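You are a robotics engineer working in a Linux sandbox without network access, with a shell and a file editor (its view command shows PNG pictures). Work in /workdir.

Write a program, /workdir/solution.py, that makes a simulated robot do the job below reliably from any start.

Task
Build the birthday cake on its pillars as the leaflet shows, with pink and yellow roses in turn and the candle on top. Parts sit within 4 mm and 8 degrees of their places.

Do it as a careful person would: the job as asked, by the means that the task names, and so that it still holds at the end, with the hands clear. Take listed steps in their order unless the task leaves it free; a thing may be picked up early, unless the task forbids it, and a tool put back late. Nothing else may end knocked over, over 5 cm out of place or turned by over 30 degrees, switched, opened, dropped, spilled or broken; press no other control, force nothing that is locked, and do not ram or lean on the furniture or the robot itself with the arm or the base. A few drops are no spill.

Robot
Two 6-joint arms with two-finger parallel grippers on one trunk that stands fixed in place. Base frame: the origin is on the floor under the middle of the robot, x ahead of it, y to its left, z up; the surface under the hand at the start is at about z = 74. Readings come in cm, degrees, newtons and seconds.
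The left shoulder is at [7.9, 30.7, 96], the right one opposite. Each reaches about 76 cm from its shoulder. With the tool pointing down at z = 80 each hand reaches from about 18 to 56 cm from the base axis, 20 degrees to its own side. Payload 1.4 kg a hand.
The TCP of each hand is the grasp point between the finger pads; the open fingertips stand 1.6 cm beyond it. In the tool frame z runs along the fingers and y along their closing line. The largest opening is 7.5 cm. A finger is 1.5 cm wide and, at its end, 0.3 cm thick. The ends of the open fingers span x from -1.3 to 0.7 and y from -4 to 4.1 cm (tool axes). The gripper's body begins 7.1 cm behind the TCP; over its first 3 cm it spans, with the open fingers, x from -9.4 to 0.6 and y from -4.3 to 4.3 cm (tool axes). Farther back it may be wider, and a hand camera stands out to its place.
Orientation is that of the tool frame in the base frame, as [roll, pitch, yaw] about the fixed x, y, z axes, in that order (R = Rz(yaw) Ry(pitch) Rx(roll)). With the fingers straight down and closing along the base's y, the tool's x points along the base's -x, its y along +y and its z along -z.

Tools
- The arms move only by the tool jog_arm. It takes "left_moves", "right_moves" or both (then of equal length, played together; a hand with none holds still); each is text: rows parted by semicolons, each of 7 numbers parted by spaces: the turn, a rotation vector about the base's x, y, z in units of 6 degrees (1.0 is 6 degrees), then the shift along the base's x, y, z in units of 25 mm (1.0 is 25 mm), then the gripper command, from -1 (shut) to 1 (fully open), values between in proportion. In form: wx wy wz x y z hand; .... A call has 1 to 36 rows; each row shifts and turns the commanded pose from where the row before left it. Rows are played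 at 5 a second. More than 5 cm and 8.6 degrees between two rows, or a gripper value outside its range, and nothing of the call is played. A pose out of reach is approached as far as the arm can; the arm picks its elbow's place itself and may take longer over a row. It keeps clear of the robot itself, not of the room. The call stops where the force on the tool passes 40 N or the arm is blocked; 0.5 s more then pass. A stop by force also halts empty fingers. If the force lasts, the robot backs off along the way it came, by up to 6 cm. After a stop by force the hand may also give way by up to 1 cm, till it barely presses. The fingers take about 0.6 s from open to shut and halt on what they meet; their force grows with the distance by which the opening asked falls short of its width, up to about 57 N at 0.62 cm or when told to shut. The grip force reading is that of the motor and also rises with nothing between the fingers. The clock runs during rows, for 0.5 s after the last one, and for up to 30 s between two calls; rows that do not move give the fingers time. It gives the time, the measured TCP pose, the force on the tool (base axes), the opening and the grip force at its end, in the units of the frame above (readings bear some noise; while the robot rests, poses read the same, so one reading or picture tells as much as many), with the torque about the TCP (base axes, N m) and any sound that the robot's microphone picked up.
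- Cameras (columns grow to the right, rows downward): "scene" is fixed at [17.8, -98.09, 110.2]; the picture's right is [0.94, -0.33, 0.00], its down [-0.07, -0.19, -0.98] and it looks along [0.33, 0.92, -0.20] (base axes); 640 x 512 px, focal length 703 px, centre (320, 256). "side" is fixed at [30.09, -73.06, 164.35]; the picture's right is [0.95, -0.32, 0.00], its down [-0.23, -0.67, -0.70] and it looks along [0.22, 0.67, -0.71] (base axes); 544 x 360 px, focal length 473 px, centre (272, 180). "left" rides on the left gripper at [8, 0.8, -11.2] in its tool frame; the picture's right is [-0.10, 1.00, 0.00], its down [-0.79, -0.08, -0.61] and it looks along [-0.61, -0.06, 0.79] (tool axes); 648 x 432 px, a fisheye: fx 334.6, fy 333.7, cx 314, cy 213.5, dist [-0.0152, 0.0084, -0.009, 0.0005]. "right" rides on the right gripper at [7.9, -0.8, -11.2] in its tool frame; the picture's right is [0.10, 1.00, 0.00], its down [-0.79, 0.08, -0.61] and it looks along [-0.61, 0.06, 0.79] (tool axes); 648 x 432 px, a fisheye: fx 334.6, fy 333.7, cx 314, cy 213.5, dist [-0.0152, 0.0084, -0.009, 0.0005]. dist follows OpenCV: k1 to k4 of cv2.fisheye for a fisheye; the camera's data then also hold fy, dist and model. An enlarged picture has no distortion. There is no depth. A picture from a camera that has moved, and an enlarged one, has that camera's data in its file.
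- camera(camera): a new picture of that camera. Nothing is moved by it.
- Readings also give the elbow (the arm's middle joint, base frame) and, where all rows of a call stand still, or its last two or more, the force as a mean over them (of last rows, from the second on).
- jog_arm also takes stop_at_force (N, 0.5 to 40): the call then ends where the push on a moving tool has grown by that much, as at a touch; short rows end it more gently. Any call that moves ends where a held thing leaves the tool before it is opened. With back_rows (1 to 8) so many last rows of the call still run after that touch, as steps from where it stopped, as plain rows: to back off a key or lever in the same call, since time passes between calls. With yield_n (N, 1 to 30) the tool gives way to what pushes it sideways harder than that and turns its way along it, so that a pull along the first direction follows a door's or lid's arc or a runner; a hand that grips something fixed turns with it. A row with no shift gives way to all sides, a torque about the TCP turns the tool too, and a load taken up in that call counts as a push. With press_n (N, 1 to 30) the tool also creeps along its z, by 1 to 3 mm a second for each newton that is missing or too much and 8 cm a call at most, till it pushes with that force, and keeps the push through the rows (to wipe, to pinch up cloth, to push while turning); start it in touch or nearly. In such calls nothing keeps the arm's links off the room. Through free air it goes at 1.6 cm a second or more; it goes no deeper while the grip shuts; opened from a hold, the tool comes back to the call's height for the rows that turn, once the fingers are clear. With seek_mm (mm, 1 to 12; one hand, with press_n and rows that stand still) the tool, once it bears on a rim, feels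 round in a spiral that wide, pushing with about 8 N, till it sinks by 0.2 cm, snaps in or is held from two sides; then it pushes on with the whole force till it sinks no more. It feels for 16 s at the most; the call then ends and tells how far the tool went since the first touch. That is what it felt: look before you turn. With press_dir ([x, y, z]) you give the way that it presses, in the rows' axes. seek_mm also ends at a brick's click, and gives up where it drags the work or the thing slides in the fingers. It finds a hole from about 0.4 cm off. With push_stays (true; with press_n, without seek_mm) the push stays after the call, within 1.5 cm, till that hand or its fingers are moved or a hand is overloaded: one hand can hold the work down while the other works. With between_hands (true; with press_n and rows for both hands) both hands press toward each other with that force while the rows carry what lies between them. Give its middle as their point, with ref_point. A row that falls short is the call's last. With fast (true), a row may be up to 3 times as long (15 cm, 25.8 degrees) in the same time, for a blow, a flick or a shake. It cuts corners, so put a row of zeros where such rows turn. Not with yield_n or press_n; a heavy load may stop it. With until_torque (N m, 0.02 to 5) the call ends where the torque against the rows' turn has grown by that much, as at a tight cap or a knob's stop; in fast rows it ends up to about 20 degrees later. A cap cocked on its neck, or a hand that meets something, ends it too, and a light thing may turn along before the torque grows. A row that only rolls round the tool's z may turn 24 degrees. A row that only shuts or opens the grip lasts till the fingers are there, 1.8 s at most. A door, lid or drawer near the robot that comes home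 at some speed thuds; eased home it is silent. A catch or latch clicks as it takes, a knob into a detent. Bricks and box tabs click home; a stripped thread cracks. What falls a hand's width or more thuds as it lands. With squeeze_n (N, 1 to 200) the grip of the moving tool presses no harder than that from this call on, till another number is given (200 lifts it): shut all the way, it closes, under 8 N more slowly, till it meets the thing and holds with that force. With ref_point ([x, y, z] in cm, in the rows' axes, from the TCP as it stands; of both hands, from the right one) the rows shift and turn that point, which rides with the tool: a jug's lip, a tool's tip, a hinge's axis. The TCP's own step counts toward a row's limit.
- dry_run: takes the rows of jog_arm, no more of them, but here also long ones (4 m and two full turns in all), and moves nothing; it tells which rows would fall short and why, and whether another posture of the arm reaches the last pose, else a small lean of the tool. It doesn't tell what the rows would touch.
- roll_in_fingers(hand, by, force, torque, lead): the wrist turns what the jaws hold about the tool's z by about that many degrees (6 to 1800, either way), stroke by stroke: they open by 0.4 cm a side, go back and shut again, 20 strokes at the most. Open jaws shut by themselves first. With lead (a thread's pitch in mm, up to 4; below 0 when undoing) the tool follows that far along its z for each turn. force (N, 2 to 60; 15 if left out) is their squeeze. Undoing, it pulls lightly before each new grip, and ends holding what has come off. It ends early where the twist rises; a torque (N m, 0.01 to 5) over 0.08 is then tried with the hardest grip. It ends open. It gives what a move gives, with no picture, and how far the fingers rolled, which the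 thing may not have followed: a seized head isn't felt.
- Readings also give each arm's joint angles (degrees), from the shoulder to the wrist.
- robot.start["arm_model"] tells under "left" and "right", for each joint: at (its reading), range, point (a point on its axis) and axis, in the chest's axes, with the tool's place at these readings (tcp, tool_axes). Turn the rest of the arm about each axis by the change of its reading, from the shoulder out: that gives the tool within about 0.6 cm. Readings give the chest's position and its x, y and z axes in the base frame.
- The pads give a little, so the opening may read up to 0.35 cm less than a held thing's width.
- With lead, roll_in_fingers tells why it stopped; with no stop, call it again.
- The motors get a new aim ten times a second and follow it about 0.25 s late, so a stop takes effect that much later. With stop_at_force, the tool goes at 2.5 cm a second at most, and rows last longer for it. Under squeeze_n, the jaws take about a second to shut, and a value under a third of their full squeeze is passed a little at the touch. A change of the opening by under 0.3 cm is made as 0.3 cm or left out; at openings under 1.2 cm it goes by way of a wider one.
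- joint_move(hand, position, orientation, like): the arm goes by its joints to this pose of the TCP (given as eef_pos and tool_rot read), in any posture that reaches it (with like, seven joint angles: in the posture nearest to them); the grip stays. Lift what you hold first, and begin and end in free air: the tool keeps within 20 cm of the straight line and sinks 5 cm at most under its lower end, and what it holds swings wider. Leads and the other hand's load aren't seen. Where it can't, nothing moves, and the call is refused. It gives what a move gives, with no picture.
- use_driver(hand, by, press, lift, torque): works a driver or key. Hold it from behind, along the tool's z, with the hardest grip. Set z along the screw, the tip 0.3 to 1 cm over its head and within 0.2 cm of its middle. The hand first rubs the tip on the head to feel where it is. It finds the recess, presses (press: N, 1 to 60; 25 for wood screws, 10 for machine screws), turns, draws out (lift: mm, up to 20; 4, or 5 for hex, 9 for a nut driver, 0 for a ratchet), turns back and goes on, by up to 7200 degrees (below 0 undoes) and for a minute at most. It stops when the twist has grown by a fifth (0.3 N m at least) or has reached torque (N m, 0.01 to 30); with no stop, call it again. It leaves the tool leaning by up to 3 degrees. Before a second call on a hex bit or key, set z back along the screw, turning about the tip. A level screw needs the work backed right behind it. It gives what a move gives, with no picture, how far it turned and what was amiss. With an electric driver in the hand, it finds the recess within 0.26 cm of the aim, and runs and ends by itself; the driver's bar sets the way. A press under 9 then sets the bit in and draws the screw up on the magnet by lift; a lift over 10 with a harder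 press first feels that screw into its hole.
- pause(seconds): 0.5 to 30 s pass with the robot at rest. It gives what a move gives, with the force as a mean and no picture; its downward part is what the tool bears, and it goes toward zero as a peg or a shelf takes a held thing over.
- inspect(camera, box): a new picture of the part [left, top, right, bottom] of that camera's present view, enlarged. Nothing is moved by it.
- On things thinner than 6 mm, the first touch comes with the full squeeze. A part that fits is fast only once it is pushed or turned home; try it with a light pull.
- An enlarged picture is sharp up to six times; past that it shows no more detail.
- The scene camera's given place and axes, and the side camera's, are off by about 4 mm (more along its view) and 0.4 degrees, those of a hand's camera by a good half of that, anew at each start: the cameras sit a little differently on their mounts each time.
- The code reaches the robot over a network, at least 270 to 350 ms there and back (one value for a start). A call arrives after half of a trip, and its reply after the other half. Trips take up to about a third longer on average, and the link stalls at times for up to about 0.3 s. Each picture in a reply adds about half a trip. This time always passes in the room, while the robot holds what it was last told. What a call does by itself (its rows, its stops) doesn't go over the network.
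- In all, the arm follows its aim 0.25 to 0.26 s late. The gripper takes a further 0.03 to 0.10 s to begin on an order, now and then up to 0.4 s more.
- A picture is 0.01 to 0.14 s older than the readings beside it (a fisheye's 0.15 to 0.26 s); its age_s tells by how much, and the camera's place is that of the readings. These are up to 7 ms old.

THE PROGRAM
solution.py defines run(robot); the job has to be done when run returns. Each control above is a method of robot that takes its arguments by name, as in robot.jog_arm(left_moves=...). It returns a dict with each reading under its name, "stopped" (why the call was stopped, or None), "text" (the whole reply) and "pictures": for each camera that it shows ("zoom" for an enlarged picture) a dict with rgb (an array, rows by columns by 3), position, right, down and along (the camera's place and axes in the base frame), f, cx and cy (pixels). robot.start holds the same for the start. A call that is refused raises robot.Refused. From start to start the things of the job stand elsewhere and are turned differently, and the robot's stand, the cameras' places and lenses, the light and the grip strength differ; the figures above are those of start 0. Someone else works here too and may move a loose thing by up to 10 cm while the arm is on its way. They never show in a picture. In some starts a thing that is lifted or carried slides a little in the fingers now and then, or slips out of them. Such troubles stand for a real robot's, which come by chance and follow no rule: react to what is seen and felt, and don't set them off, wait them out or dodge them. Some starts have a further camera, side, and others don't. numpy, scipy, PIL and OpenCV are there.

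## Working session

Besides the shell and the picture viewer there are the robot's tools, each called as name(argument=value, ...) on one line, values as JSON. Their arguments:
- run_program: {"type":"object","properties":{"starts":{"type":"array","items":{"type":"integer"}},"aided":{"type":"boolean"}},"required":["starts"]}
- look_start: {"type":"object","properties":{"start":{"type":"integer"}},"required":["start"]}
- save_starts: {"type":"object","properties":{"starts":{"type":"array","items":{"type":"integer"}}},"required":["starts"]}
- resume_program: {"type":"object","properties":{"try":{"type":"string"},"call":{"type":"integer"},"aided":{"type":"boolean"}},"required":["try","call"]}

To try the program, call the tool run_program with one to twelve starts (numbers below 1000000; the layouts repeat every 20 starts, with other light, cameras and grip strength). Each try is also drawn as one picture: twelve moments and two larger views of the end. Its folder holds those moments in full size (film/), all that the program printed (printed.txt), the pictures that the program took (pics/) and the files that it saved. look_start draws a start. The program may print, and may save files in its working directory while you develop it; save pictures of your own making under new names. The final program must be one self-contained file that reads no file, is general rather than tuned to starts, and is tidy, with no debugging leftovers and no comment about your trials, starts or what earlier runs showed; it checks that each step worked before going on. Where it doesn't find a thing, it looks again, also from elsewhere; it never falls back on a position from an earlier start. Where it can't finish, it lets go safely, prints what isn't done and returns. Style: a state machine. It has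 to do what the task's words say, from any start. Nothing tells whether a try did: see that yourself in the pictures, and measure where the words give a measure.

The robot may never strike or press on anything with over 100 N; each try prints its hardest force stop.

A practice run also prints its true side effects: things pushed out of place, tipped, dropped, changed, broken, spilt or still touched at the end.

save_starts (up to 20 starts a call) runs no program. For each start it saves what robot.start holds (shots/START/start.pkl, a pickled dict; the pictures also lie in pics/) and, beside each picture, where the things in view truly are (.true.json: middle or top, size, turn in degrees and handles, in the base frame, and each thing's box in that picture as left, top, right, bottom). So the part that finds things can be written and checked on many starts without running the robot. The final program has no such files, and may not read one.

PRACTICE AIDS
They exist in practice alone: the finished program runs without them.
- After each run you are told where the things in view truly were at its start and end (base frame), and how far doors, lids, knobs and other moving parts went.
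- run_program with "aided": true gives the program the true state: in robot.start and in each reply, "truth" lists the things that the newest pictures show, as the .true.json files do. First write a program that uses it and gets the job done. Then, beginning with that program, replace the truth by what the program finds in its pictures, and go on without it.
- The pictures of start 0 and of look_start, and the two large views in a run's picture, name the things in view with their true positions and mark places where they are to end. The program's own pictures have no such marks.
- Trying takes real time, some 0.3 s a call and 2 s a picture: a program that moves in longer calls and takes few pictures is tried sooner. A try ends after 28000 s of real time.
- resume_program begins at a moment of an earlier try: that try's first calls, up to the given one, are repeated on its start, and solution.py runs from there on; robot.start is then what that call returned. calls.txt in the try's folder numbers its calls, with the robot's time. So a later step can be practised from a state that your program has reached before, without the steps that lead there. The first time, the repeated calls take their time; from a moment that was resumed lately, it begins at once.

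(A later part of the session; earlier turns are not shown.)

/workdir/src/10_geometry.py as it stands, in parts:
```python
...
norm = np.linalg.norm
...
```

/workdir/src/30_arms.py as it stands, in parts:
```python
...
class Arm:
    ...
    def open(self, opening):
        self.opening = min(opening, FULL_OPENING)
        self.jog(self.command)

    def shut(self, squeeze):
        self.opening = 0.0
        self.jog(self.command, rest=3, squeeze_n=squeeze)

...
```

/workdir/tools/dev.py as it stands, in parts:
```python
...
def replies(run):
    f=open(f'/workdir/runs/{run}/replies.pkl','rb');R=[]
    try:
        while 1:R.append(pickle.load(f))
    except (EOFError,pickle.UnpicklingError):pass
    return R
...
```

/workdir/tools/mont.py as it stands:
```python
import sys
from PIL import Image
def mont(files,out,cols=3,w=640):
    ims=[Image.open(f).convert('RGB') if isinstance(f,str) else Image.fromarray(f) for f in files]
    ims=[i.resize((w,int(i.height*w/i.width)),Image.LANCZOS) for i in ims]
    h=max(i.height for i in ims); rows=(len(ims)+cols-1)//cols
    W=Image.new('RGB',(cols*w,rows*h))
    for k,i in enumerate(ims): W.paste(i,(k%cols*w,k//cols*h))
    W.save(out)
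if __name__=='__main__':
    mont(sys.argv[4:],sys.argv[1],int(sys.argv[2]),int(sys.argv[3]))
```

run_program(starts=[0,2,3,4,5,6,7,8,9,10,11,12], aided=true)

```text
start 0: the program ran to its end; ended at 460 s after 277 calls; force stops 0; side effects: cake board is still touched; picture: runs/009_start0/film.png
truly, at the start (base frame, cm): cake pillar middle [65.3, 23.0, 80.4], turned -90.0 degrees; cake pillar middle [65.3, 29.0, 80.4], turned -90.0 degrees; cake pillar middle [65.3, -29.0, 80.4], turned -90.0 degrees; cake pillar middle [65.3, -23.0, 80.4], turned -90.0 degrees; pink sugar rose middle [45.3, 16.0, 76.8], turned -90.0 degrees; yellow sugar rose middle [45.3, 22.5, 76.8], turned -90.0 degrees; pink sugar rose middle [45.3, -22.5, 76.8], turned -90.0 degrees; yellow sugar rose middle [45.3, -16.0, 76.8], turned -90.0 degrees; pink sugar rose middle [45.3, 29.0, 76.8], turned -90.0 degrees; yellow sugar rose middle [45.3, -29.0, 76.8], turned -90.0 degrees; tier plate middle [55.3, 22.0, 77.5], turned -90.0 degrees; pink top tier middle [55.3, -19.0, 77.0], turned -90.0 degrees; blue candle middle [55.3, -29.0, 78.5], turned -90.0 degrees
truly, at the end (base frame, cm): cake pillar middle [55.8, 2.4, 81.6], turned -118.0 degrees; cake pillar middle [51.0, 2.4, 81.6], turned -110.0 degrees; cake pillar middle [50.9, -2.4, 81.6], turned -64.0 degrees; cake pillar middle [55.7, -2.4, 81.6], turned -62.0 degrees; pink sugar rose middle [58.8, 3.1, 82.0], turned -111.0 degrees; yellow sugar rose middle [45.3, 22.5, 76.8], turned -90.0 degrees; pink sugar rose middle [53.3, -6.3, 82.0], turned -119.0 degrees; yellow sugar rose middle [58.7, -3.2, 82.0], turned -133.0 degrees; pink sugar rose middle [47.8, 3.2, 82.0], turned -59.0 degrees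; yellow sugar rose middle [45.3, -29.0, 76.8], turned -90.0 degrees; tier plate middle [55.3, 22.0, 77.5], turned -90.0 degrees; pink top tier middle [55.3, -19.0, 77.0], turned -90.0 degrees; blue candle middle [55.3, -29.0, 78.5], turned -90.0 degrees; iced cake middle [53.3, 0.0, 78.4], turned -90.0 degrees; blue work board middle [55.3, 0.0, 75.9], turned -90.0 degrees; cake leaflet middle [82.0, -9.7, 87.3], turned -87.0 degrees
= old(self, *a, **k)
  File "solution.py", line 1106, in approach
    raise Trouble(f"the fingers do not get around the {part.name}")
<run_path>.Trouble: the fingers do not get around the yellow rose

start 2: the program ran to its end; ended at 769 s after 457 calls; force stops 0; side effects: none; picture: runs/009_start2/film.png
truly, at the start (base frame, cm): cake pillar middle [65.3, 23.0, 80.4], turned -90.0 degrees; cake pillar middle [65.3, 29.0, 80.4], turned -90.0 degrees; cake pillar middle [65.3, -29.0, 80.4], turned -90.0 degrees; cake pillar middle [65.3, -23.0, 80.4], turned -90.0 degrees; pink sugar rose middle [45.3, 16.0, 76.8], turned -90.0 degrees; yellow sugar rose middle [45.3, 22.5, 76.8], turned -90.0 degrees; pink sugar rose middle [45.3, -22.5, 76.8], turned -90.0 degrees; yellow sugar rose middle [45.3, -16.0, 76.8], turned -90.0 degrees; pink sugar rose middle [45.3, 29.0, 76.8], turned -90.0 degrees; yellow sugar rose middle [45.3, -29.0, 76.8], turned -90.0 degrees; tier plate middle [55.3, 22.0, 77.5], turned -90.0 degrees; pink top tier middle [55.3, -19.0, 77.0], turned -90.0 degrees; blue candle middle [55.3, -29.0, 78.5], turned -90.0 degrees; iced cake middle [53.3, 0.0, 78.4], turned -90.0 degrees; blue work board middle [55.3, 0.0, 75.9], turned -90.0 degrees
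truly, at the end (base frame, cm): cake pillar middle [55.7, 2.4, 81.6], turned -122.0 degrees; cake pillar middle [50.9, 2.4, 81.6], turned -105.0 degrees; cake pillar middle [50.9, -2.5, 81.6], turned -70.0 degrees; cake pillar middle [55.7, -2.5, 81.6], turned -53.0 degrees; pink sugar rose middle [58.8, 3.1, 82.0], turned -95.0 degrees; yellow sugar rose middle [53.2, 6.3, 82.0], turned -171.0 degrees; pink sugar rose middle [53.3, -6.3, 82.0], turned -27.0 degrees; yellow sugar rose middle [58.7, -3.1, 82.0], turned -76.0 degrees; pink sugar rose middle [47.9, 3.2, 82.0], turned -59.0 degrees; yellow sugar rose middle [47.8, -3.2, 82.0], turned -31.0 degrees; tier plate middle [53.3, -0.1, 88.0], turned -90.0 degrees; pink top tier middle [53.3, 0.0, 89.1], turned -66.0 degrees; blue candle middle [53.3, 0.0, 93.1], turned -52.0 degrees; iced cake middle [53.3, 0.0, 78.4], turned -90.0 degrees; blue work board middle [55.3, 0.0, 75.9], turned -90.0 degrees

start 3: the program ran to its end; ended at 703 s after 433 calls; force stops 0; side effects: none; picture: runs/009_start3/film.png
truly, at the start (base frame, cm): cake pillar middle [65.3, 23.0, 80.4], turned -90.0 degrees; cake pillar middle [65.3, 29.0, 80.4], turned -90.0 degrees; cake pillar middle [65.3, -29.0, 80.4], turned -90.0 degrees; cake pillar middle [65.3, -23.0, 80.4], turned -90.0 degrees; pink sugar rose middle [45.3, 16.0, 76.8], turned -90.0 degrees; yellow sugar rose middle [45.3, 22.5, 76.8], turned -90.0 degrees; pink sugar rose middle [45.3, -22.5, 76.8], turned -90.0 degrees; yellow sugar rose middle [45.3, -16.0, 76.8], turned -90.0 degrees; pink sugar rose middle [45.3, 29.0, 76.8], turned -90.0 degrees; yellow sugar rose middle [45.3, -29.0, 76.8], turned -90.0 degrees; tier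 plate middle [55.3, 22.0, 77.5], turned -90.0 degrees; pink top tier middle [55.3, -19.0, 77.0], turned -90.0 degrees; blue candle middle [55.3, -29.0, 78.5], turned -90.0 degrees; iced cake middle [53.3, 0.0, 78.4], turned -90.0 degrees; blue work board middle [55.3, 0.0, 75.9], turned -90.0 degrees
truly, at the end (base frame, cm): cake pillar middle [55.7, 2.4, 81.6], turned -116.0 degrees; cake pillar middle [50.9, 2.4, 81.6], turned -111.0 degrees; cake pillar middle [50.9, -2.4, 81.6], turned -74.0 degrees; cake pillar middle [55.7, -2.4, 81.6], turned -65.0 degrees; pink sugar rose middle [58.8, 3.1, 82.0], turned -109.0 degrees; yellow sugar rose middle [53.2, 6.2, 82.0], turned -157.0 degrees; pink sugar rose middle [53.3, -6.3, 82.0], turned -109.0 degrees; yellow sugar rose middle [58.7, -3.2, 82.0], turned -160.0 degrees; pink sugar rose middle [47.9, 3.2, 82.0], turned -56.0 degrees; yellow sugar rose middle [47.9, -3.2, 82.0], turned -117.0 degrees; tier plate middle [53.4, 0.0, 88.0], turned -90.0 degrees; pink top tier middle [53.4, 0.0, 89.1], turned -81.0 degrees; blue candle middle [55.3, -29.0, 78.5], turned -90.0 degrees; iced cake middle [53.3, 0.0, 78.4], turned -90.0 degrees; blue work board middle [55.3, 0.0, 75.9], turned -90.0 degrees; cake leaflet middle [82.4, 5.4, 87.3], turned -89.0 degrees
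   r = old(self, *a, **k)
  File "solution.py", line 1106, in approach
    raise Trouble(f"the fingers do not get around the {part.name}")
<run_path>.Trouble: the fingers do not get around the candle

start 4: the program ran to its end; ended at 725 s after 448 calls; force stops 0; side effects: none; picture: runs/009_start4/film.png
truly, at the start (base frame, cm): cake pillar middle [65.3, 23.0, 80.4], turned -90.0 degrees; cake pillar middle [65.3, 29.0, 80.4], turned -90.0 degrees; cake pillar middle [65.3, -29.0, 80.4], turned -90.0 degrees; cake pillar middle [65.3, -23.0, 80.4], turned -90.0 degrees; pink sugar rose middle [45.3, 16.0, 76.8], turned -90.0 degrees; yellow sugar rose middle [45.3, 22.5, 76.8], turned -90.0 degrees; pink sugar rose middle [45.3, -22.5, 76.8], turned -90.0 degrees; yellow sugar rose middle [45.3, -16.0, 76.8], turned -90.0 degrees; pink sugar rose middle [45.3, 29.0, 76.8], turned -90.0 degrees; yellow sugar rose middle [45.3, -29.0, 76.8], turned -90.0 degrees; tier plate middle [55.3, 22.0, 77.5], turned -90.0 degrees; pink top tier middle [55.3, -19.0, 77.0], turned -90.0 degrees; blue candle middle [55.3, -29.0, 78.5], turned -90.0 degrees; iced cake middle [53.3, 0.0, 78.4], turned -90.0 degrees; blue work board middle [55.3, 0.0, 75.9], turned -90.0 degrees
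truly, at the end (base frame, cm): cake pillar middle [55.7, 2.4, 81.6], turned -117.0 degrees; cake pillar middle [50.9, 2.4, 81.6], turned -107.0 degrees; cake pillar middle [50.9, -2.4, 81.6], turned -77.0 degrees; cake pillar middle [55.7, -2.4, 81.6], turned -65.0 degrees; pink sugar rose middle [58.8, 3.1, 82.0], turned -26.0 degrees; yellow sugar rose middle [53.3, 6.3, 82.0], turned -90.0 degrees; pink sugar rose middle [53.3, -6.3, 82.0], turned -105.0 degrees; yellow sugar rose middle [58.7, -3.1, 82.0], turned -163.0 degrees; pink sugar rose middle [47.9, 3.1, 82.0], turned -62.0 degrees; yellow sugar rose middle [47.9, -3.2, 82.0], turned -115.0 degrees; tier plate middle [53.4, -0.1, 88.0], turned -89.0 degrees; pink top tier middle [53.4, -0.1, 89.1], turned -85.0 degrees; blue candle middle [53.4, 0.0, 93.1], turned -72.0 degrees; iced cake middle [53.3, 0.0, 78.4], turned -90.0 degrees; blue work board middle [55.3, 0.0, 75.9], turned -90.0 degrees

start 5: the program ran to its end; ended at 782 s after 482 calls; force stops 0; side effects: none; picture: runs/009_start5/film.png
truly, at the start (base frame, cm): cake pillar middle [65.3, 23.0, 80.4], turned -90.0 degrees; cake pillar middle [65.3, 29.0, 80.4], turned -90.0 degrees; cake pillar middle [65.3, -29.0, 80.4], turned -90.0 degrees; cake pillar middle [65.3, -23.0, 80.4], turned -90.0 degrees; pink sugar rose middle [45.3, 16.0, 76.8], turned -90.0 degrees; yellow sugar rose middle [45.3, 22.5, 76.8], turned -90.0 degrees; pink sugar rose middle [45.3, -22.5, 76.8], turned -90.0 degrees; yellow sugar rose middle [45.3, -16.0, 76.8], turned -90.0 degrees; pink sugar rose middle [45.3, 29.0, 76.8], turned -90.0 degrees; yellow sugar rose middle [45.3, -29.0, 76.8], turned -90.0 degrees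; tier plate middle [55.3, 22.0, 77.5], turned -90.0 degrees; pink top tier middle [55.3, -19.0, 77.0], turned -90.0 degrees; blue candle middle [55.3, -29.0, 78.5], turned -90.0 degrees; iced cake middle [53.3, 0.0, 78.4], turned -90.0 degrees; blue work board middle [55.3, 0.0, 75.9], turned -90.0 degrees
truly, at the end (base frame, cm): cake pillar middle [55.7, 2.4, 81.6], turned -118.0 degrees; cake pillar middle [50.9, 2.3, 81.6], turned -110.0 degrees; cake pillar middle [50.9, -2.5, 81.6], turned -72.0 degrees; cake pillar middle [55.7, -2.4, 81.6], turned -60.0 degrees; pink sugar rose middle [58.8, 3.2, 82.0], turned -22.0 degrees; yellow sugar rose middle [53.4, 6.3, 82.0], turned -75.0 degrees; pink sugar rose middle [53.3, -6.3, 82.0], turned -112.0 degrees; yellow sugar rose middle [58.8, -3.2, 82.0], turned -145.0 degrees; pink sugar rose middle [47.8, 3.2, 82.0], turned -65.0 degrees; yellow sugar rose middle [47.9, -3.2, 82.0], turned -117.0 degrees; tier plate middle [53.4, 0.0, 88.0], turned -90.0 degrees; pink top tier middle [53.5, 0.0, 89.1], turned -79.0 degrees; blue candle middle [53.5, 0.0, 93.1], turned -59.0 degrees; iced cake middle [53.3, 0.0, 78.4], turned -90.0 degrees; blue work board middle [55.3, 0.0, 75.9], turned -90.0 degrees

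start 6: the program ran to its end; ended at 683 s after 398 calls; force stops 0; side effects: cake tier is still touched; picture: runs/009_start6/film.png
truly, at the start (base frame, cm): cake pillar middle [65.3, 23.0, 80.4], turned -90.0 degrees; cake pillar middle [65.3, 29.0, 80.4], turned -90.0 degrees; cake pillar middle [65.3, -29.0, 80.4], turned -90.0 degrees; cake pillar middle [65.3, -23.0, 80.4], turned -90.0 degrees; pink sugar rose middle [45.3, 16.0, 76.8], turned -90.0 degrees; yellow sugar rose middle [45.3, 22.5, 76.8], turned -90.0 degrees; pink sugar rose middle [45.3, -22.5, 76.8], turned -90.0 degrees; yellow sugar rose middle [45.3, -16.0, 76.8], turned -90.0 degrees; pink sugar rose middle [45.3, 29.0, 76.8], turned -90.0 degrees; yellow sugar rose middle [45.3, -29.0, 76.8], turned -90.0 degrees; tier plate middle [55.3, 22.0, 77.5], turned -90.0 degrees; pink top tier middle [55.3, -19.0, 77.0], turned -90.0 degrees; blue candle middle [55.3, -29.0, 78.5], turned -90.0 degrees; iced cake middle [53.3, 0.0, 78.4], turned -90.0 degrees; blue work board middle [55.3, 0.0, 75.9], turned -90.0 degrees
truly, at the end (base frame, cm): cake pillar middle [55.7, 2.4, 81.6], turned -117.0 degrees; cake pillar middle [50.9, 2.4, 81.6], turned -102.0 degrees; cake pillar middle [50.9, -2.4, 81.6], turned -72.0 degrees; cake pillar middle [55.7, -2.4, 81.6], turned -68.0 degrees; pink sugar rose middle [58.7, 3.1, 82.0], turned -108.0 degrees; yellow sugar rose middle [53.2, 6.2, 82.0], turned -166.0 degrees; pink sugar rose middle [53.3, -6.3, 82.0], turned -32.0 degrees; yellow sugar rose middle [58.8, -3.2, 82.0], turned -81.0 degrees; pink sugar rose middle [47.9, 3.1, 82.0], turned -54.0 degrees; yellow sugar rose middle [47.9, -3.2, 82.0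], turned -121.0 degrees; tier plate middle [53.4, -0.1, 88.0], turned -90.0 degrees; pink top tier middle [55.3, -19.0, 77.0], turned -91.0 degrees; blue candle middle [55.3, -29.0, 78.5], turned -90.0 degrees; iced cake middle [53.3, 0.0, 78.4], turned -90.0 degrees; blue work board middle [55.3, 0.0, 75.9], turned -90.0 degrees; cake leaflet middle [82.1, -0.9, 87.3], turned -88.0 degrees
py", line 1237, in new
    r = old(self, *a, **k)
  File "solution.py", line 1113, in grip
    raise Trouble(f"the fingers missed the {part.name}")
<run_path>.Trouble: the fingers missed the top tier

start 7: the program ran to its end; ended at 734 s after 434 calls; force stops 0; side effects: none; picture: runs/009_start7/film.png
truly, at the start (base frame, cm): cake pillar middle [65.3, 23.0, 80.4], turned -90.0 degrees; cake pillar middle [65.3, 29.0, 80.4], turned -90.0 degrees; cake pillar middle [65.3, -29.0, 80.4], turned -90.0 degrees; cake pillar middle [65.3, -23.0, 80.4], turned -90.0 degrees; pink sugar rose middle [45.3, 16.0, 76.8], turned -90.0 degrees; yellow sugar rose middle [45.3, 22.5, 76.8], turned -90.0 degrees; pink sugar rose middle [45.3, -22.5, 76.8], turned -90.0 degrees; yellow sugar rose middle [45.3, -16.0, 76.8], turned -90.0 degrees; pink sugar rose middle [45.3, 29.0, 76.8], turned -90.0 degrees; yellow sugar rose middle [45.3, -29.0, 76.8], turned -90.0 degrees; tier plate middle [55.3, 22.0, 77.5], turned -90.0 degrees; pink top tier middle [55.3, -19.0, 77.0], turned -90.0 degrees; blue candle middle [55.3, -29.0, 78.5], turned -90.0 degrees; iced cake middle [53.3, 0.0, 78.4], turned -90.0 degrees; blue work board middle [55.3, 0.0, 75.9], turned -90.0 degrees
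truly, at the end (base frame, cm): cake pillar middle [55.7, 2.4, 81.6], turned -120.0 degrees; cake pillar middle [50.9, 2.4, 81.6], turned -113.0 degrees; cake pillar middle [50.9, -2.4, 81.6], turned -74.0 degrees; cake pillar middle [55.7, -2.4, 81.6], turned -72.0 degrees; pink sugar rose middle [58.7, 3.1, 82.0], turned -99.0 degrees; yellow sugar rose middle [53.3, 6.2, 82.0], turned -151.0 degrees; pink sugar rose middle [53.3, -6.3, 82.0], turned -34.0 degrees; yellow sugar rose middle [58.7, -3.2, 82.0], turned -155.0 degrees; pink sugar rose middle [47.8, 3.1, 82.0], turned -166.0 degrees; yellow sugar rose middle [47.9, -3.2, 82.0], turned -121.0 degrees; tier plate middle [53.4, 0.0, 88.0], turned -90.0 degrees; pink top tier middle [53.4, 0.0, 89.1], turned -87.0 degrees; blue candle middle [53.4, 0.0, 93.1], turned -66.0 degrees; iced cake middle [53.3, 0.0, 78.4], turned -90.0 degrees; blue work board middle [55.3, 0.0, 75.9], turned -90.0 degrees

start 8: the program ran to its end; ended at 768 s after 467 calls; force stops 0; side effects: none; picture: runs/009_start8/film.png
truly, at the start (base frame, cm): cake pillar middle [65.3, 23.0, 80.4], turned -90.0 degrees; cake pillar middle [65.3, 29.0, 80.4], turned -90.0 degrees; cake pillar middle [65.3, -29.0, 80.4], turned -90.0 degrees; cake pillar middle [65.3, -23.0, 80.4], turned -90.0 degrees; pink sugar rose middle [45.3, 16.0, 76.8], turned -90.0 degrees; yellow sugar rose middle [45.3, 22.5, 76.8], turned -90.0 degrees; pink sugar rose middle [45.3, -22.5, 76.8], turned -90.0 degrees; yellow sugar rose middle [45.3, -16.0, 76.8], turned -90.0 degrees; pink sugar rose middle [45.3, 29.0, 76.8], turned -90.0 degrees; yellow sugar rose middle [45.3, -29.0, 76.8], turned -90.0 degrees;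 tier plate middle [55.3, 22.0, 77.5], turned -90.0 degrees; pink top tier middle [55.3, -19.0, 77.0], turned -90.0 degrees; blue candle middle [55.3, -29.0, 78.5], turned -90.0 degrees; iced cake middle [53.3, 0.0, 78.4], turned -90.0 degrees; blue work board middle [55.3, 0.0, 75.9], turned -90.0 degrees
truly, at the end (base frame, cm): cake pillar middle [55.7, 2.3, 81.6], turned -117.0 degrees; cake pillar middle [50.9, 2.3, 81.6], turned -111.0 degrees; cake pillar middle [50.9, -2.4, 81.6], turned -66.0 degrees; cake pillar middle [55.7, -2.4, 81.6], turned -52.0 degrees; pink sugar rose middle [58.7, 3.1, 82.0], turned -96.0 degrees; yellow sugar rose middle [53.3, 6.2, 82.0], turned -166.0 degrees; pink sugar rose middle [53.3, -6.4, 82.0], turned -114.0 degrees; yellow sugar rose middle [58.7, -3.2, 82.0], turned -152.0 degrees; pink sugar rose middle [47.9, 3.1, 82.0], turned -61.0 degrees; yellow sugar rose middle [47.9, -3.2, 82.0], turned -48.0 degrees; tier plate middle [53.4, -0.1, 88.0], turned -90.0 degrees; pink top tier middle [53.4, -0.1, 89.1], turned -71.0 degrees; blue candle middle [53.5, -0.1, 93.1], turned -58.0 degrees; iced cake middle [53.3, 0.0, 78.4], turned -90.0 degrees; blue work board middle [55.3, 0.0, 75.9], turned -90.0 degrees

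start 9: the program ran to its end; ended at 766 s after 457 calls; force stops 0; side effects: none; picture: runs/009_start9/film.png
truly, at the start (base frame, cm): cake pillar middle [65.3, 23.0, 80.4], turned -90.0 degrees; cake pillar middle [65.3, 29.0, 80.4], turned -90.0 degrees; cake pillar middle [65.3, -29.0, 80.4], turned -90.0 degrees; cake pillar middle [65.3, -23.0, 80.4], turned -90.0 degrees; pink sugar rose middle [45.3, 16.0, 76.8], turned -90.0 degrees; yellow sugar rose middle [45.3, 22.5, 76.8], turned -90.0 degrees; pink sugar rose middle [45.3, -22.5, 76.8], turned -90.0 degrees; yellow sugar rose middle [45.3, -16.0, 76.8], turned -90.0 degrees; pink sugar rose middle [45.3, 29.0, 76.8], turned -90.0 degrees; yellow sugar rose middle [45.3, -29.0, 76.8], turned -90.0 degrees; tier plate middle [55.3, 22.0, 77.5], turned -90.0 degrees; pink top tier middle [55.3, -19.0, 77.0], turned -90.0 degrees; blue candle middle [55.3, -29.0, 78.5], turned -90.0 degrees; iced cake middle [53.3, 0.0, 78.4], turned -90.0 degrees; blue work board middle [55.3, 0.0, 75.9], turned -90.0 degrees
truly, at the end (base frame, cm): cake pillar middle [55.7, 2.4, 81.6], turned -123.0 degrees; cake pillar middle [50.9, 2.4, 81.6], turned -110.0 degrees; cake pillar middle [50.9, -2.4, 81.6], turned -75.0 degrees; cake pillar middle [55.7, -2.4, 81.6], turned -60.0 degrees; pink sugar rose middle [58.7, 3.1, 82.0], turned -97.0 degrees; yellow sugar rose middle [53.3, 6.3, 82.0], turned -171.0 degrees; pink sugar rose middle [53.3, -6.3, 82.0], turned -107.0 degrees; yellow sugar rose middle [58.7, -3.2, 82.0], turned -150.0 degrees; pink sugar rose middle [47.8, 3.1, 82.0], turned -62.0 degrees; yellow sugar rose middle [47.8, -3.2, 82.0], turned -121.0 degrees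; tier plate middle [53.3, 0.0, 88.0], turned -90.0 degrees; pink top tier middle [53.3, 0.1, 89.1], turned -86.0 degrees; blue candle middle [53.4, 0.1, 93.1], turned -61.0 degrees; iced cake middle [53.3, 0.0, 78.4], turned -90.0 degrees; blue work board middle [55.3, 0.0, 75.9], turned -90.0 degrees

start 10: the program ran to its end; ended at 642 s after 387 calls; force stops 0; side effects: none; picture: runs/009_start10/film.png
truly, at the start (base frame, cm): cake pillar middle [65.3, 23.0, 80.4], turned -90.0 degrees; cake pillar middle [65.3, 29.0, 80.4], turned -90.0 degrees; cake pillar middle [65.3, -29.0, 80.4], turned -90.0 degrees; cake pillar middle [65.3, -23.0, 80.4], turned -90.0 degrees; pink sugar rose middle [45.3, 16.0, 76.8], turned -90.0 degrees; yellow sugar rose middle [45.3, 22.5, 76.8], turned -90.0 degrees; pink sugar rose middle [45.3, -22.5, 76.8], turned -90.0 degrees; yellow sugar rose middle [45.3, -16.0, 76.8], turned -90.0 degrees; pink sugar rose middle [45.3, 29.0, 76.8], turned -90.0 degrees; yellow sugar rose middle [45.3, -29.0, 76.8], turned -90.0 degrees; tier plate middle [55.3, 22.0, 77.5], turned -90.0 degrees; pink top tier middle [55.3, -19.0, 77.0], turned -90.0 degrees; blue candle middle [55.3, -29.0, 78.5], turned -90.0 degrees; iced cake middle [53.3, 0.0, 78.4], turned -90.0 degrees; blue work board middle [55.3, 0.0, 75.9], turned -90.0 degrees
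truly, at the end (base frame, cm): cake pillar middle [55.7, 2.4, 81.6], turned -122.0 degrees; cake pillar middle [50.8, 2.4, 81.6], turned -102.0 degrees; cake pillar middle [50.9, -2.4, 81.6], turned -72.0 degrees; cake pillar middle [55.7, -2.4, 81.6], turned -80.0 degrees; pink sugar rose middle [58.8, 3.1, 82.0], turned -108.0 degrees; yellow sugar rose middle [53.4, 6.3, 82.0], turned -166.0 degrees; pink sugar rose middle [53.3, -6.3, 82.0], turned -31.0 degrees; yellow sugar rose middle [58.8, -3.1, 82.0], turned -79.0 degrees; pink sugar rose middle [47.8, 3.1, 82.0], turned -53.0 degrees; yellow sugar rose middle [47.9, -3.2, 82.0], turned -118.0 degrees; tier plate middle [53.3, 0.0, 88.0], turned -90.0 degrees; pink top tier middle [59.2, -22.7, 77.0], turned -87.0 degrees; blue candle middle [55.3, -29.0, 78.5], turned -90.0 degrees; iced cake middle [53.3, 0.0, 78.4], turned -90.0 degrees; blue work board middle [55.3, 0.0, 75.9], turned -90.0 degrees; cake leaflet middle [82.1, 0.6, 87.3], turned -91.0 degrees
ine 1237, in new
    r = old(self, *a, **k)
  File "solution.py", line 1100, in approach
    raise Trouble(f"the {part.name} is not where it was")
<run_path>.Trouble: the top tier is not where it was

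start 11: the program ran to its end; ended at 765 s after 446 calls; force stops 0; side effects: none; picture: runs/009_start11/film.png
truly, at the start (base frame, cm): cake pillar middle [65.3, 23.0, 80.4], turned -90.0 degrees; cake pillar middle [65.3, 29.0, 80.4], turned -90.0 degrees; cake pillar middle [65.3, -29.0, 80.4], turned -90.0 degrees; cake pillar middle [65.3, -23.0, 80.4], turned -90.0 degrees; pink sugar rose middle [45.3, 16.0, 76.8], turned -90.0 degrees; yellow sugar rose middle [45.3, 22.5, 76.8], turned -90.0 degrees; pink sugar rose middle [45.3, -22.5, 76.8], turned -90.0 degrees; yellow sugar rose middle [45.3, -16.0, 76.8], turned -90.0 degrees; pink sugar rose middle [45.3, 29.0, 76.8], turned -90.0 degrees; yellow sugar rose middle [45.3, -29.0, 76.8], turned -90.0 degrees; tier plate middle [55.3, 22.0, 77.5], turned -90.0 degrees; pink top tier middle [55.3, -19.0, 77.0], turned -90.0 degrees; blue candle middle [55.3, -29.0, 78.5], turned -90.0 degrees; iced cake middle [53.3, 0.0, 78.4], turned -90.0 degrees; blue work board middle [55.3, 0.0, 75.9], turned -90.0 degrees
truly, at the end (base frame, cm): cake pillar middle [55.7, 2.4, 81.6], turned -123.0 degrees; cake pillar middle [50.9, 2.4, 81.6], turned -113.0 degrees; cake pillar middle [50.9, -2.4, 81.6], turned -76.0 degrees; cake pillar middle [55.7, -2.4, 81.6], turned -62.0 degrees; pink sugar rose middle [58.7, 3.1, 82.0], turned -11.0 degrees; yellow sugar rose middle [53.4, 6.3, 82.0], turned -91.0 degrees; pink sugar rose middle [53.3, -6.3, 82.0], turned -27.0 degrees; yellow sugar rose middle [58.7, -3.1, 82.0], turned -73.0 degrees; pink sugar rose middle [47.9, 3.2, 82.0], turned -60.0 degrees; yellow sugar rose middle [47.8, -3.2, 82.0], turned -26.0 degrees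; tier plate middle [53.4, -0.1, 88.0], turned -90.0 degrees; pink top tier middle [53.4, -0.1, 89.1], turned -68.0 degrees; blue candle middle [53.4, -0.1, 93.1], turned -55.0 degrees; iced cake middle [53.3, 0.0, 78.4], turned -90.0 degrees; blue work board middle [55.3, 0.0, 75.9], turned -90.0 degrees

start 12: the program ran to its end; ended at 757 s after 463 calls; force stops 0; side effects: none; picture: runs/009_start12/film.png
truly, at the start (base frame, cm): cake pillar middle [65.3, 23.0, 80.4], turned -90.0 degrees; cake pillar middle [65.3, 29.0, 80.4], turned -90.0 degrees; cake pillar middle [65.3, -29.0, 80.4], turned -90.0 degrees; cake pillar middle [65.3, -23.0, 80.4], turned -90.0 degrees; pink sugar rose middle [45.3, 16.0, 76.8], turned -90.0 degrees; yellow sugar rose middle [45.3, 22.5, 76.8], turned -90.0 degrees; pink sugar rose middle [45.3, -22.5, 76.8], turned -90.0 degrees; yellow sugar rose middle [45.3, -16.0, 76.8], turned -90.0 degrees; pink sugar rose middle [45.3, 29.0, 76.8], turned -90.0 degrees; yellow sugar rose middle [45.3, -29.0, 76.8], turned -90.0 degrees; tier plate middle [55.3, 22.0, 77.5], turned -90.0 degrees; pink top tier middle [55.3, -19.0, 77.0], turned -90.0 degrees; blue candle middle [55.3, -29.0, 78.5], turned -90.0 degrees; iced cake middle [53.3, 0.0, 78.4], turned -90.0 degrees; blue work board middle [55.3, 0.0, 75.9], turned -90.0 degrees
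truly, at the end (base frame, cm): cake pillar middle [55.7, 2.4, 81.6], turned -117.0 degrees; cake pillar middle [50.9, 2.4, 81.6], turned -111.0 degrees; cake pillar middle [50.9, -2.5, 81.6], turned -69.0 degrees; cake pillar middle [55.7, -2.4, 81.6], turned -62.0 degrees; pink sugar rose middle [58.8, 3.1, 82.0], turned -91.0 degrees; yellow sugar rose middle [53.3, 6.2, 82.0], turned -89.0 degrees; pink sugar rose middle [53.4, -6.3, 82.0], turned -112.0 degrees; yellow sugar rose middle [58.8, -3.1, 82.0], turned -145.0 degrees; pink sugar rose middle [47.8, 3.2, 82.0], turned -61.0 degrees; yellow sugar rose middle [47.9, -3.2, 82.0], turned -117.0 degrees; tier plate middle [53.4, 0.0, 88.0], turned -90.0 degrees; pink top tier middle [53.5, -0.1, 89.1], turned -78.0 degrees; blue candle middle [53.5, -0.1, 93.1], turned -64.0 degrees; iced cake middle [53.3, 0.0, 78.4], turned -90.0 degrees; blue work board middle [55.3, 0.0, 75.9], turned -90.0 degrees
```

```bash
cd /workdir; rm -rf runs/00[1-8]*/pics; for s in 0 3 6 10; do echo == $s; tac runs/009_start$s/log.txt | awk '/TROUBLE/{f=1} f{print} f&&/^APPROACH/{exit}' | tac | cut -c1-150; done
```

```text
== 0
APPROACH t=436.2 call=260 cpu=78 yellow rose [-5.5 -3.2 -1.6] right bearing -3 tilt 33
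      jog#261 l hand [47.1  15.68 94.28] lag [-0.09 -0.   -0.01] F [ 1.2 -0.6 -0.2] w 7.48 
      jog#262 r hand [58.63 -3.05 88.25] lag [-0.01 -0.1  -1.37] F [-1.  -1.2 -0.4] w 4.68 
      jog#263 r hand [ 45.03 -29.31  88.01] lag [-0.12 -0.1  -1.61] F [ 1.1  0.6 -1.1] w 4.68 
      jog#264 r hand [ 45.   -29.37  79.86] lag [-0.15 -0.16 -1.38] F [-0.2  0.6  0.9] w 4.68 
    hand r err [ 0.1  -0.1   0.41] [ 2.63 -1.63 -1.47] sup 0.97 410
    fit yellow rose [ 45.6  -28.92  74.83] lean 0.0 sup 0.97 37 doubt 0.049 est-true [ 0.3   0.08 -0.37] tilt 0 yaw -90.0 o093
      jog#266 r hand [ 44.93 -29.6   77.89] lag [-0.23 -0.35 -0.81] F [-11.1  -8.1  27.1] w 4.68 
    hand r err [ 0.1  -0.36  0.63] [ 3.04 -1.9  -1.45] sup 0.94 355
    fit yellow rose [ 45.58 -28.93  74.83] lean 0.0 sup 0.97 35 doubt 0.061 est-true [ 0.28  0.07 -0.37] tilt 0 yaw -90.0 o094
      jog#268 r hand [ 44.83 -29.8   77.89] lag [-0.31 -0.55 -0.8 ] F [-13.  -10.4  30.4] w 4.64 
    hand r err [ 0.22 -0.41  0.83] [ 3.27 -2.16 -1.46] sup 0.95 352
    fit yellow rose [ 45.57 -28.95  74.83] lean 0.0 sup 0.94 32 doubt 0.060 est-true [ 0.27  0.05 -0.37] tilt 0 yaw -90.0 o095
      jog#270 r hand [ 44.87 -29.82  77.94] lag [-0.26 -0.55 -0.75] F [-11.2  -9.4  30.6] w 4.64 
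    hand r err [ 0.3  -0.44  0.98] [ 3.4  -2.32 -1.58] sup 0.95 351
    fit yellow rose [ 45.55 -28.96  74.83] lean 0.0 sup 0.92 37 doubt 0.059 est-true [ 0.25  0.04 -0.37] tilt 0 yaw -90.0 o096
      jog#272 r hand [ 44.94 -29.82  78.04] lag [-0.17 -0.53 -0.65] F [-13.5 -11.1  34.7] w 4.64 
    hand r err [ 0.31 -0.47  1.03] [ 3.46 -2.38 -1.56] sup 0.94 356
    fit yellow rose [ 45.53 -28.96  74.83] lean 0.0 sup 0.95 37 doubt 0.059 est-true [ 0.23  0.04 -0.37] tilt 0 yaw -90.0 o097
      jog#274 r hand [ 44.94 -29.83  78.09] lag [-0.15 -0.54 -0.6 ] F [-12.3 -11.9  35. ] w 4.64 
!! TROUBLE the fingers do not get around the yellow rose
== 3
APPROACH t=683.5 call=418 cpu=124 candle [0.  0.  3.1] right bearing 22 tilt 35
      jog#419 r hand [ 56.08 -29.2   94.94] lag [ 0.29 -0.14  0.23] F [-2.6  0.4 -0.7] w 3.56 
      jog#420 r hand [ 56.04 -29.23  85.26] lag [ 0.25 -0.17  0.47] F [-0.3 -0.1  1.1] w 3.56 
    hand r err [ 0.31  0.1  -0.47] [3.1  2.37 0.24] sup 0.88 330
    fit candle [ 55.74 -29.05  75.38] lean 0.0 sup 0.98 49 doubt 0.033 est-true [ 0.44 -0.05 -0.02] tilt 0 yaw -90.0 o149
      jog#422 r hand [ 56.12 -29.06  80.55] lag [ 0.32 -0.02  0.45] F [ 0.   0.2 -0.3] w 3.56 
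    hand r err [ 0.28  0.24 -0.46] [2.95 2.51 0.17] sup 0.93 314
    fit candle [ 55.75 -29.04  75.39] lean 0.0 sup 0.97 63 doubt 0.036 est-true [ 0.45 -0.04 -0.01] tilt 0 yaw -90.0 o150
      jog#424 r hand [ 56.08 -28.96  80.44] lag [0.28 0.08 0.34] F [ 0.2 -0.1  0.8] w 3.56 
    hand r err [ 0.29  0.28 -0.47] [2.87 2.51 0.16] sup 0.94 306
    fit candle [ 55.74 -29.04  75.39] lean 0.0 sup 1.00 62 doubt 0.036 est-true [ 0.44 -0.04 -0.01] tilt 0 yaw -90.0 o151
      jog#426 r hand [ 56.1  -28.97  80.45] lag [0.3  0.06 0.34] F [-0.6 -0.1 -0.2] w 3.56 
    hand r err [ 0.28  0.31 -0.49] [2.91 2.59 0.1 ] sup 0.95 308
    fit candle [ 55.73 -29.04  75.4 ] lean 0.0 sup 1.00 62 doubt 0.036 est-true [ 0.43 -0.04  0.  ] tilt 0 yaw -90.0 o152
      jog#428 r hand [ 56.09 -28.94  80.43] lag [0.3  0.1  0.32] F [-0.3 -0.2  0.6] w 3.56 
    hand r err [ 0.28  0.32 -0.49] [2.92 2.58 0.09] sup 0.94 313
    fit candle [ 55.73 -29.04  75.4 ] lean 0.0 sup 1.00 62 doubt 0.036 est-true [ 0.43 -0.04  0.  ] tilt 0 yaw -90.0 o153
      jog#430 r hand [ 56.09 -28.93  80.43] lag [0.31 0.1  0.31] F [-0.3  0.9 -0.8] w 3.56 
!! TROUBLE the fingers do not get around the candle
== 6
APPROACH t=659.7 call=386 cpu=114 top tier [0.  0.  0.4] right bearing 70 tilt 44
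      jog#387 l hand [53.56  0.23 99.96] lag [0.1  0.11 0.13] F [-0.2  0.5 -0.8] w 1.94 
      jog#388 l hand [47.28 15.19 99.91] lag [0.12 0.12 0.08] F [ 1.9 -0.3  1. ] w 1.94 
      jog#389 l hand [47.15 15.25 99.9 ] lag [-0.01  0.18  0.07] F [ 1.7 -0.1  0. ] w 7.51 
      jog#390 r hand [ 55.78 -18.68  82.76] lag [0.26 0.25 0.1 ] F [-1.4 -1.2 -0.2] w 7.48 
    hand r err [ 0.15 -0.26 -0.52] [ 0.7   3.21 -0.56] sup 0.86 464
    fit top tier [ 55.56 -18.93  74.95] lean 0.0 sup 0.98 59 doubt 0.024 est-true [0.26 0.07 0.2 ] tilt 0 yaw -90.0 o140
      jog#392 r hand [ 55.7  -18.71  78.6 ] lag [0.18 0.23 0.04] F [-1.4 -0.1  0.4] w 7.48 
    hand r err [ 0.11  0.02 -0.5 ] [ 0.64  3.21 -0.66] sup 0.88 413
    fit top tier [ 55.56 -18.93  74.96] lean 0.0 sup 0.94 69 doubt 0.024 est-true [0.26 0.07 0.21] tilt 0 yaw -90.0 o141
      jog#394 r hand [ 55.48 -18.9   78.29] lag [ 0.14  0.27 -0.05] F [-1.6 -0.2  0.9] w 7.48 
GRIP t=677.7 call=394 cpu=116 top tier [0.  0.  0.4] right bearing 13 tilt 35
      jog#395 r hand [ 55.47 -18.94  78.38] lag [0.13 0.23 0.04] F [1.2 0.4 0. ] w 5.0 
!! TROUBLE the fingers missed the top tier
== 10
APPROACH t=628.6 call=380 cpu=118 top tier [0.  0.  0.4] right bearing 70 tilt 44
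      jog#381 l hand [47.17 14.85 99.53] lag [-0.13 -0.17 -0.21] F [ 0.5 -0.6  0.2] w 1.94 
      jog#382 l hand [47.13 14.87 99.58] lag [-0.17 -0.15 -0.16] F [ 0.9 -0.1 -0.7] w 7.51 
      jog#383 r hand [ 55.74 -19.31  82.55] lag [ 0.17 -0.04  0.03] F [-1.2 -0.6  0.2] w 7.51 
    hand r err [ 0.26 -0.49 -0.24] [0.41 1.55 2.15] sup 0.71 438
    fit top tier [ 55.62 -19.27  74.81] lean 0.0 sup 0.00 61 doubt 0.076 est-true [-3.58  3.43  0.06] tilt 0 yaw -87.0 o141
!! TROUBLE the top tier is not where it was
```

```bash
cd /workdir && grep -h "!! text" runs/009*/log.txt | sort | uniq -c | head; for s in 0 2 3 4 5 6 7 8 9 10 11 12; do echo -n "$s: "; awk '/^ALIGN/{f=1;n=0;printf "| "} /measure/{for(i=1;i<=NF;i++)if($i=="tilt")printf "%s ",$(i+1)}' runs/009_start$s/log.txt; echo; done
```

```text
0: | 0 0 | 1 0 | 0 0 | 1 0 | 0 0 | 1 0 | 2 0 | 3 3 
2: | 1 0 | 0 0 | 2 0 0 | 1 1 | 1 1 | 5 1 | 1 0 | 0 0 | 1 0 | 5 0 | 2 1 0 | 2 1 | 1 1 
3: | 0 0 | 0 0 0 | 1 0 | 2 0 0 | 1 1 | 3 0 | 3 0 | 6 0 | 5 1 1 | 2 0 | 1 0 | 0 1 2 
4: | 1 0 | 0 0 | 1 0 | 2 0 0 | 2 1 | 2 0 | 3 0 | 6 0 | 5 1 | 2 2 | 1 0 | 1 1 | 2 0 
5: | 0 0 | 0 0 | 1 0 0 | 0 0 | 4 1 1 | 3 1 | 3 2 | 1 1 | 1 1 | 2 2 | 1 0 | 2 1 | 0 0 
6: | 1 0 | 0 0 0 | 1 0 0 | 2 0 0 | 1 1 | 3 1 1 | 3 1 | 1 1 | 5 0 | 3 0 | 1 0 
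7: | 0 0 | 1 0 | 2 0 | 2 1 0 | 0 0 | 4 1 | 3 1 | 5 1 1 | 5 0 | 4 0 | 2 0 | 2 1 | 1 0 0 
8: | 1 0 | 2 0 | 1 0 | 1 0 0 | 1 0 | 1 1 | 2 2 | 5 1 | 2 1 | 1 0 | 1 0 | 2 1 1 | 1 0 0 
9: | 1 0 | 0 0 0 | 1 0 0 | 1 0 0 | 1 0 | 1 1 | 2 1 | 3 0 | 3 0 | 2 1 | 1 0 | 1 1 | 1 0 
10: | 1 0 0 | 1 0 0 | 2 0 0 | 1 1 0 | 2 1 | 7 1 | 1 0 | 0 0 | 3 0 | 6 1 | 3 0 
11: | 1 0 | 0 0 0 | 1 0 | 2 0 | 1 0 | 1 0 | 1 0 | 1 0 | 1 1 | 0 1 | 0 0 | 2 2 2 | 1 0 
12: | 1 0 | 1 0 | 1 0 | 1 0 | 1 0 | 1 0 | 1 0 | 0 0 | 0 1 | 1 1 | 1 1 | 2 1 | 1 0 
```

```bash
cd /workdir && awk '/^CARRY.*yellow rose \[ 5.5/{f=1} f&&/^CHOOSE/{exit} f' runs/009_start0/log.txt | grep -v "hand . err" | cut -c1-140; cat > /tmp/a.py <<'E'
exec(open('/workdir/tools/dev.py').read())
for s in (0,2,3,4,5,6,7,8,9,10,11,12):
    R=replies(f'009_start{s}');out=[];last=None
    for i,(n,kw,o) in enumerate(R):
        if kw.get('squeeze_n'):
            a='left' if 'left_moves' in kw else 'right';out.append(f"{o[a+'_gripper_width']}/{o[a+'_grasp_force']:.0f}")
        for t in o.get('truth',[]):
            if t['name']=='pink top tier' and s==10:
                if last is None or norm(np.subtract(t['centre'],last))>.3:print('tier',i,o.get('time_s'),t['centre'],t['size'])
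                last=t['centre']
    print(s,*out)
R=replies('009_start0')
for i in range(238,256):
    if R[i][0]=='jog_arm':print(i,R[i][2]['right_joint angles'],R[i][2]['stopped'],[l for l in R[i][2]['text'].split('\n') if not l.startswith(('left_','right_','chest','time'))])
E
python3 /tmp/a.py
```

```text
CARRY t=403.1 call=236 cpu=70 yellow rose [ 5.5 -3.2 -1.6] right bearing 40 tilt 35
      jog#237 r hand [ 45.33 -16.42  89.58] lag [ 0.15 -0.17 -0.05] F [ 0.3  0.7 -0.9] w 2.16 
      jog#238 r hand [58.71 -3.24 89.74] lag [-0.09 -0.24  0.11] F [ 0.1 -0.5  0.4] w 2.16 
      jog#239 r hand [58.84 -3.16 86.69] lag [ 0.04 -0.16  0.06] F [-1.1 -0.8  0.1] w 2.16 
ALIGN t=410.3 call=239 cpu=70 yellow rose [ 5.5 -3.2 -1.6] right bearing -3 tilt 33
    fit yellow rose [59.34 -2.6  82.48] lean 2.6 sup 0.87 69 doubt 0.038 est-true [ 0.32  0.23 -0.32] tilt 3 yaw -132.0 o084
    fit yellow rose [59.34 -2.63 82.45] lean 2.4 sup 0.88 67 doubt 0.038 est-true [ 0.35  0.21 -0.35] tilt 3 yaw -132.0 o085
    fit yellow rose [59.34 -2.62 82.45] lean 2.5 sup 0.85 67 doubt 0.038 est-true [ 0.35  0.21 -0.35] tilt 3 yaw -132.0 o086
    measure off [0.29 0.34 2.4 ] lean 2.5 yaw -42.4 local [ 1.61 -0.03  3.31] cake [53.63  0.19 81.66] -0.4 ['1.00/15', '1.00/25', '0.85/46'
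      jog#243 r hand [58.7  -2.95 85.58] lag [ 0.09 -0.17 -0.02] F [1.2 0.5 1. ] w 2.16 
    fit yellow rose [59.19 -2.86 81.69] lean 0.7 sup 0.79 70 doubt 0.025 est-true [ 0.3   0.23 -0.32] tilt 3 yaw -132.0 o088
    fit yellow rose [59.18 -2.86 81.64] lean 2.6 sup 0.85 71 doubt 0.026 est-true [ 0.35  0.22 -0.36] tilt 3 yaw -132.0 o089
    fit yellow rose [59.17 -2.87 81.63] lean 3.1 sup 0.82 71 doubt 0.025 est-true [ 0.35  0.22 -0.37] tilt 3 yaw -132.0 o090
    measure off [0.15 0.1  1.61] lean 0.8 yaw -42.7 local [1.62 0.02 3.29] cake [53.62  0.23 81.66] -0.4 ['0.86/14', '0.91/22', '0.77/44'] e
      jog#247 r hand [58.56 -2.92 85.48] lag [-0.   -0.15 -0.2 ] F [ 1.4 -0.2  0.2] w 2.16 
      jog#248 r hand [58.6  -2.98 85.55] lag [-0.01 -0.2  -0.21] F [0.7 1.  0.2] w 2.16 
      jog#249 r hand [58.76 -2.85 85.94] lag [ 0.13 -0.09  0.12] F [-2.  -1.7 -0.4] w 2.16 
      jog#250 r hand [58.57 -2.92 85.42] lag [-0.   -0.11 -0.26] F [ 1.5  0.9 -0.9] w 2.16 
      jog#251 r hand [58.69 -2.91 85.82] lag [ 0.08 -0.09  0.03] F [-3.  -0.9  0. ] w 2.16 
      jog#252 r hand [58.61 -2.95 85.6 ] lag [ 0.02 -0.12 -0.11] F [ 0.7 -0.3 -0.8] w 2.16 
INSERT t=426.8 call=252 cpu=76 yellow rose [ 5.5 -3.2 -1.6] right bearing -3 tilt 33
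      jog#253 r hand [58.6  -2.98 85.1 ] lag [-0.01 -0.16 -0.21] F [2.1 1.  1. ] w 2.16 
      jog#254 r hand [58.71 -2.91 84.95] lag [ 0.08 -0.12  0.04] F [-1.4 -0.6  0. ] w 2.16 
      jog#255 r hand [58.8  -2.89 84.5 ] lag [ 0.21 -0.09 -0.01] F [ 3.3  1.4 -0.7] w 2.16 
      jog#256 r hand [58.85 -2.84 83.71] lag [ 0.31 -0.02  0.05] F [1.7 0.7 0.1] w 2.16 
RELEASE t=432.9 call=256 cpu=76 yellow rose [ 5.5 -3.2 -1.6] right bearing -3 tilt 33
      jog#257 r hand [58.75 -2.96 83.55] lag [ 0.21 -0.14 -0.11] F [ 1.7  0.9 -0.6] w 2.96 
      jog#258 r hand [58.71 -3.04 86.54] lag [ 0.17 -0.22  0.13] F [-1.8 -0.8  0.6] w 2.96 
CHECK t=436.2 call=258 cpu=76 yellow rose [ 5.5 -3.2 -1.6] right bearing -3 tilt 33
    fit yellow rose [59.1  -3.08 80.01] lean 0.2 sup 0.95 58 doubt 0.088 est-true [ 0.39  0.12 -0.39] tilt 0 yaw -133.0 o092
0 1.52/17 1.52/17 1.52/16 1.52/16 2.2/12 2.16/13 2.2/11 2.16/11
2 1.5/16 1.52/17 1.48/17 1.52/16 2.16/10 2.16/12 2.16/12 2.16/12 2.16/11 2.18/12 1.14/26 5.32/3 1.1/22
3 1.5/16 1.5/16 1.51/16 1.5/16 2.18/11 2.18/9 2.2/13 2.2/11 2.17/8 2.23/6 1.13/23 5.25/6
4 1.51/19 1.51/20 1.51/19 1.51/19 2.23/7 2.17/8 2.2/10 2.2/10 2.17/8 2.15/12 1.16/22 5.25/5 1.16/9
5 1.5/17 1.5/17 1.5/17 1.5/16 2.2/12 2.15/9 2.2/13 2.17/9 2.15/13 2.23/7 1.15/22 5.25/6 1.1/18
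6 1.51/17 1.51/17 1.51/16 1.51/16 2.19/11 2.16/13 2.16/14 2.16/12 2.16/11 2.21/7 1.13/24 5.0/5
7 1.51/16 1.51/16 1.51/16 1.51/16 2.16/8 2.21/11 2.16/10 2.21/12 2.16/8 2.18/7 1.14/22 5.25/6 1.12/21
8 1.51/16 1.51/17 1.51/16 1.5/17 2.16/10 2.16/11 2.19/14 2.19/11 2.19/11 2.23/8 1.16/22 5.24/7 1.1/24
9 1.5/19 1.5/20 1.5/20 1.5/20 2.17/8 2.15/13 2.2/11 2.19/10 2.16/9 2.19/14 1.14/23 5.25/6 1.1/18
tier 0 0.0 [55.3, -19.0, 77.0] [5.6, 5.6, 4.5]
tier 383 639.1 [59.2, -22.7, 77.0] [5.6, 5.6, 4.5]
10 1.5/19 1.5/19 1.5/19 1.5/19 2.21/12 2.18/12 2.18/9 2.18/9 2.18/10 2.24/6 1.16/22
11 1.52/16 1.52/16 1.52/17 1.48/16 2.18/9 2.15/10 2.18/14 2.18/8 2.18/9 2.15/13 1.13/24 5.23/7 1.09/12
12 1.51/16 1.51/16 1.51/16 1.51/17 2.18/10 2.16/10 2.21/11 2.18/10 2.16/10 2.16/11 1.15/22 5.26/6 1.09/21
238 [28.5, 67.3, 0.0, 22.3, 62.2, 103.3, 28.6] None ["right joints allow a turn about the tool's z of: [10.0, 0.0]"]
239 [28.4, 65.8, 0.0, 32.3, 54.3, 103.1, 28.7] None ["right joints allow a turn about the tool's z of: [90.0, -60.0]"]
243 [28.8, 69.0, 0.0, 26.7, 58.4, 104.7, 28.6] None ["right joints allow a turn about the tool's z of: [90.0, -10.0]"]
247 [29.2, 67.0, 0.0, 30.4, 56.7, 105.9, 28.5] None ["right joints allow a turn about the tool's z of: [90.0, -20.0]"]
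248 [29.1, 66.9, 0.0, 30.4, 56.7, 105.9, 28.5] None ["right joints allow a turn about the tool's z of: [90.0, -10.0]"]
249 [29.1, 67.4, 0.0, 28.7, 57.5, 105.9, 28.6] None ["right joints allow a turn about the tool's z of: [90.0, -10.0]"]
250 [29.2, 67.0, 0.0, 30.4, 56.7, 105.9, 28.5] None ["right joints allow a turn about the tool's z of: [90.0, -20.0]"]
251 [29.1, 67.1, 0.0, 29.5, 57.1, 105.9, 28.6] None ["right joints allow a turn about the tool's z of: [90.0, -10.0]"]
252 [29.1, 67.0, 0.0, 30.0, 56.9, 105.9, 28.5] None ["right joints allow a turn about the tool's z of: [90.0, -20.0]"]
253 [29.1, 66.8, 0.0, 31.6, 55.7, 105.9, 28.5] None ["right joints allow a turn about the tool's z of: [90.0, -20.0]"]
254 [29.1, 66.7, 0.0, 32.4, 54.8, 105.9, 28.4] None ["right joints allow a turn about the tool's z of: [90.0, -60.0]"]
255 [29.1, 66.4, 0.0, 34.0, 53.2, 105.9, 28.4] None ["right joints allow a turn about the tool's z of: [90.0, -150.0]"]
```

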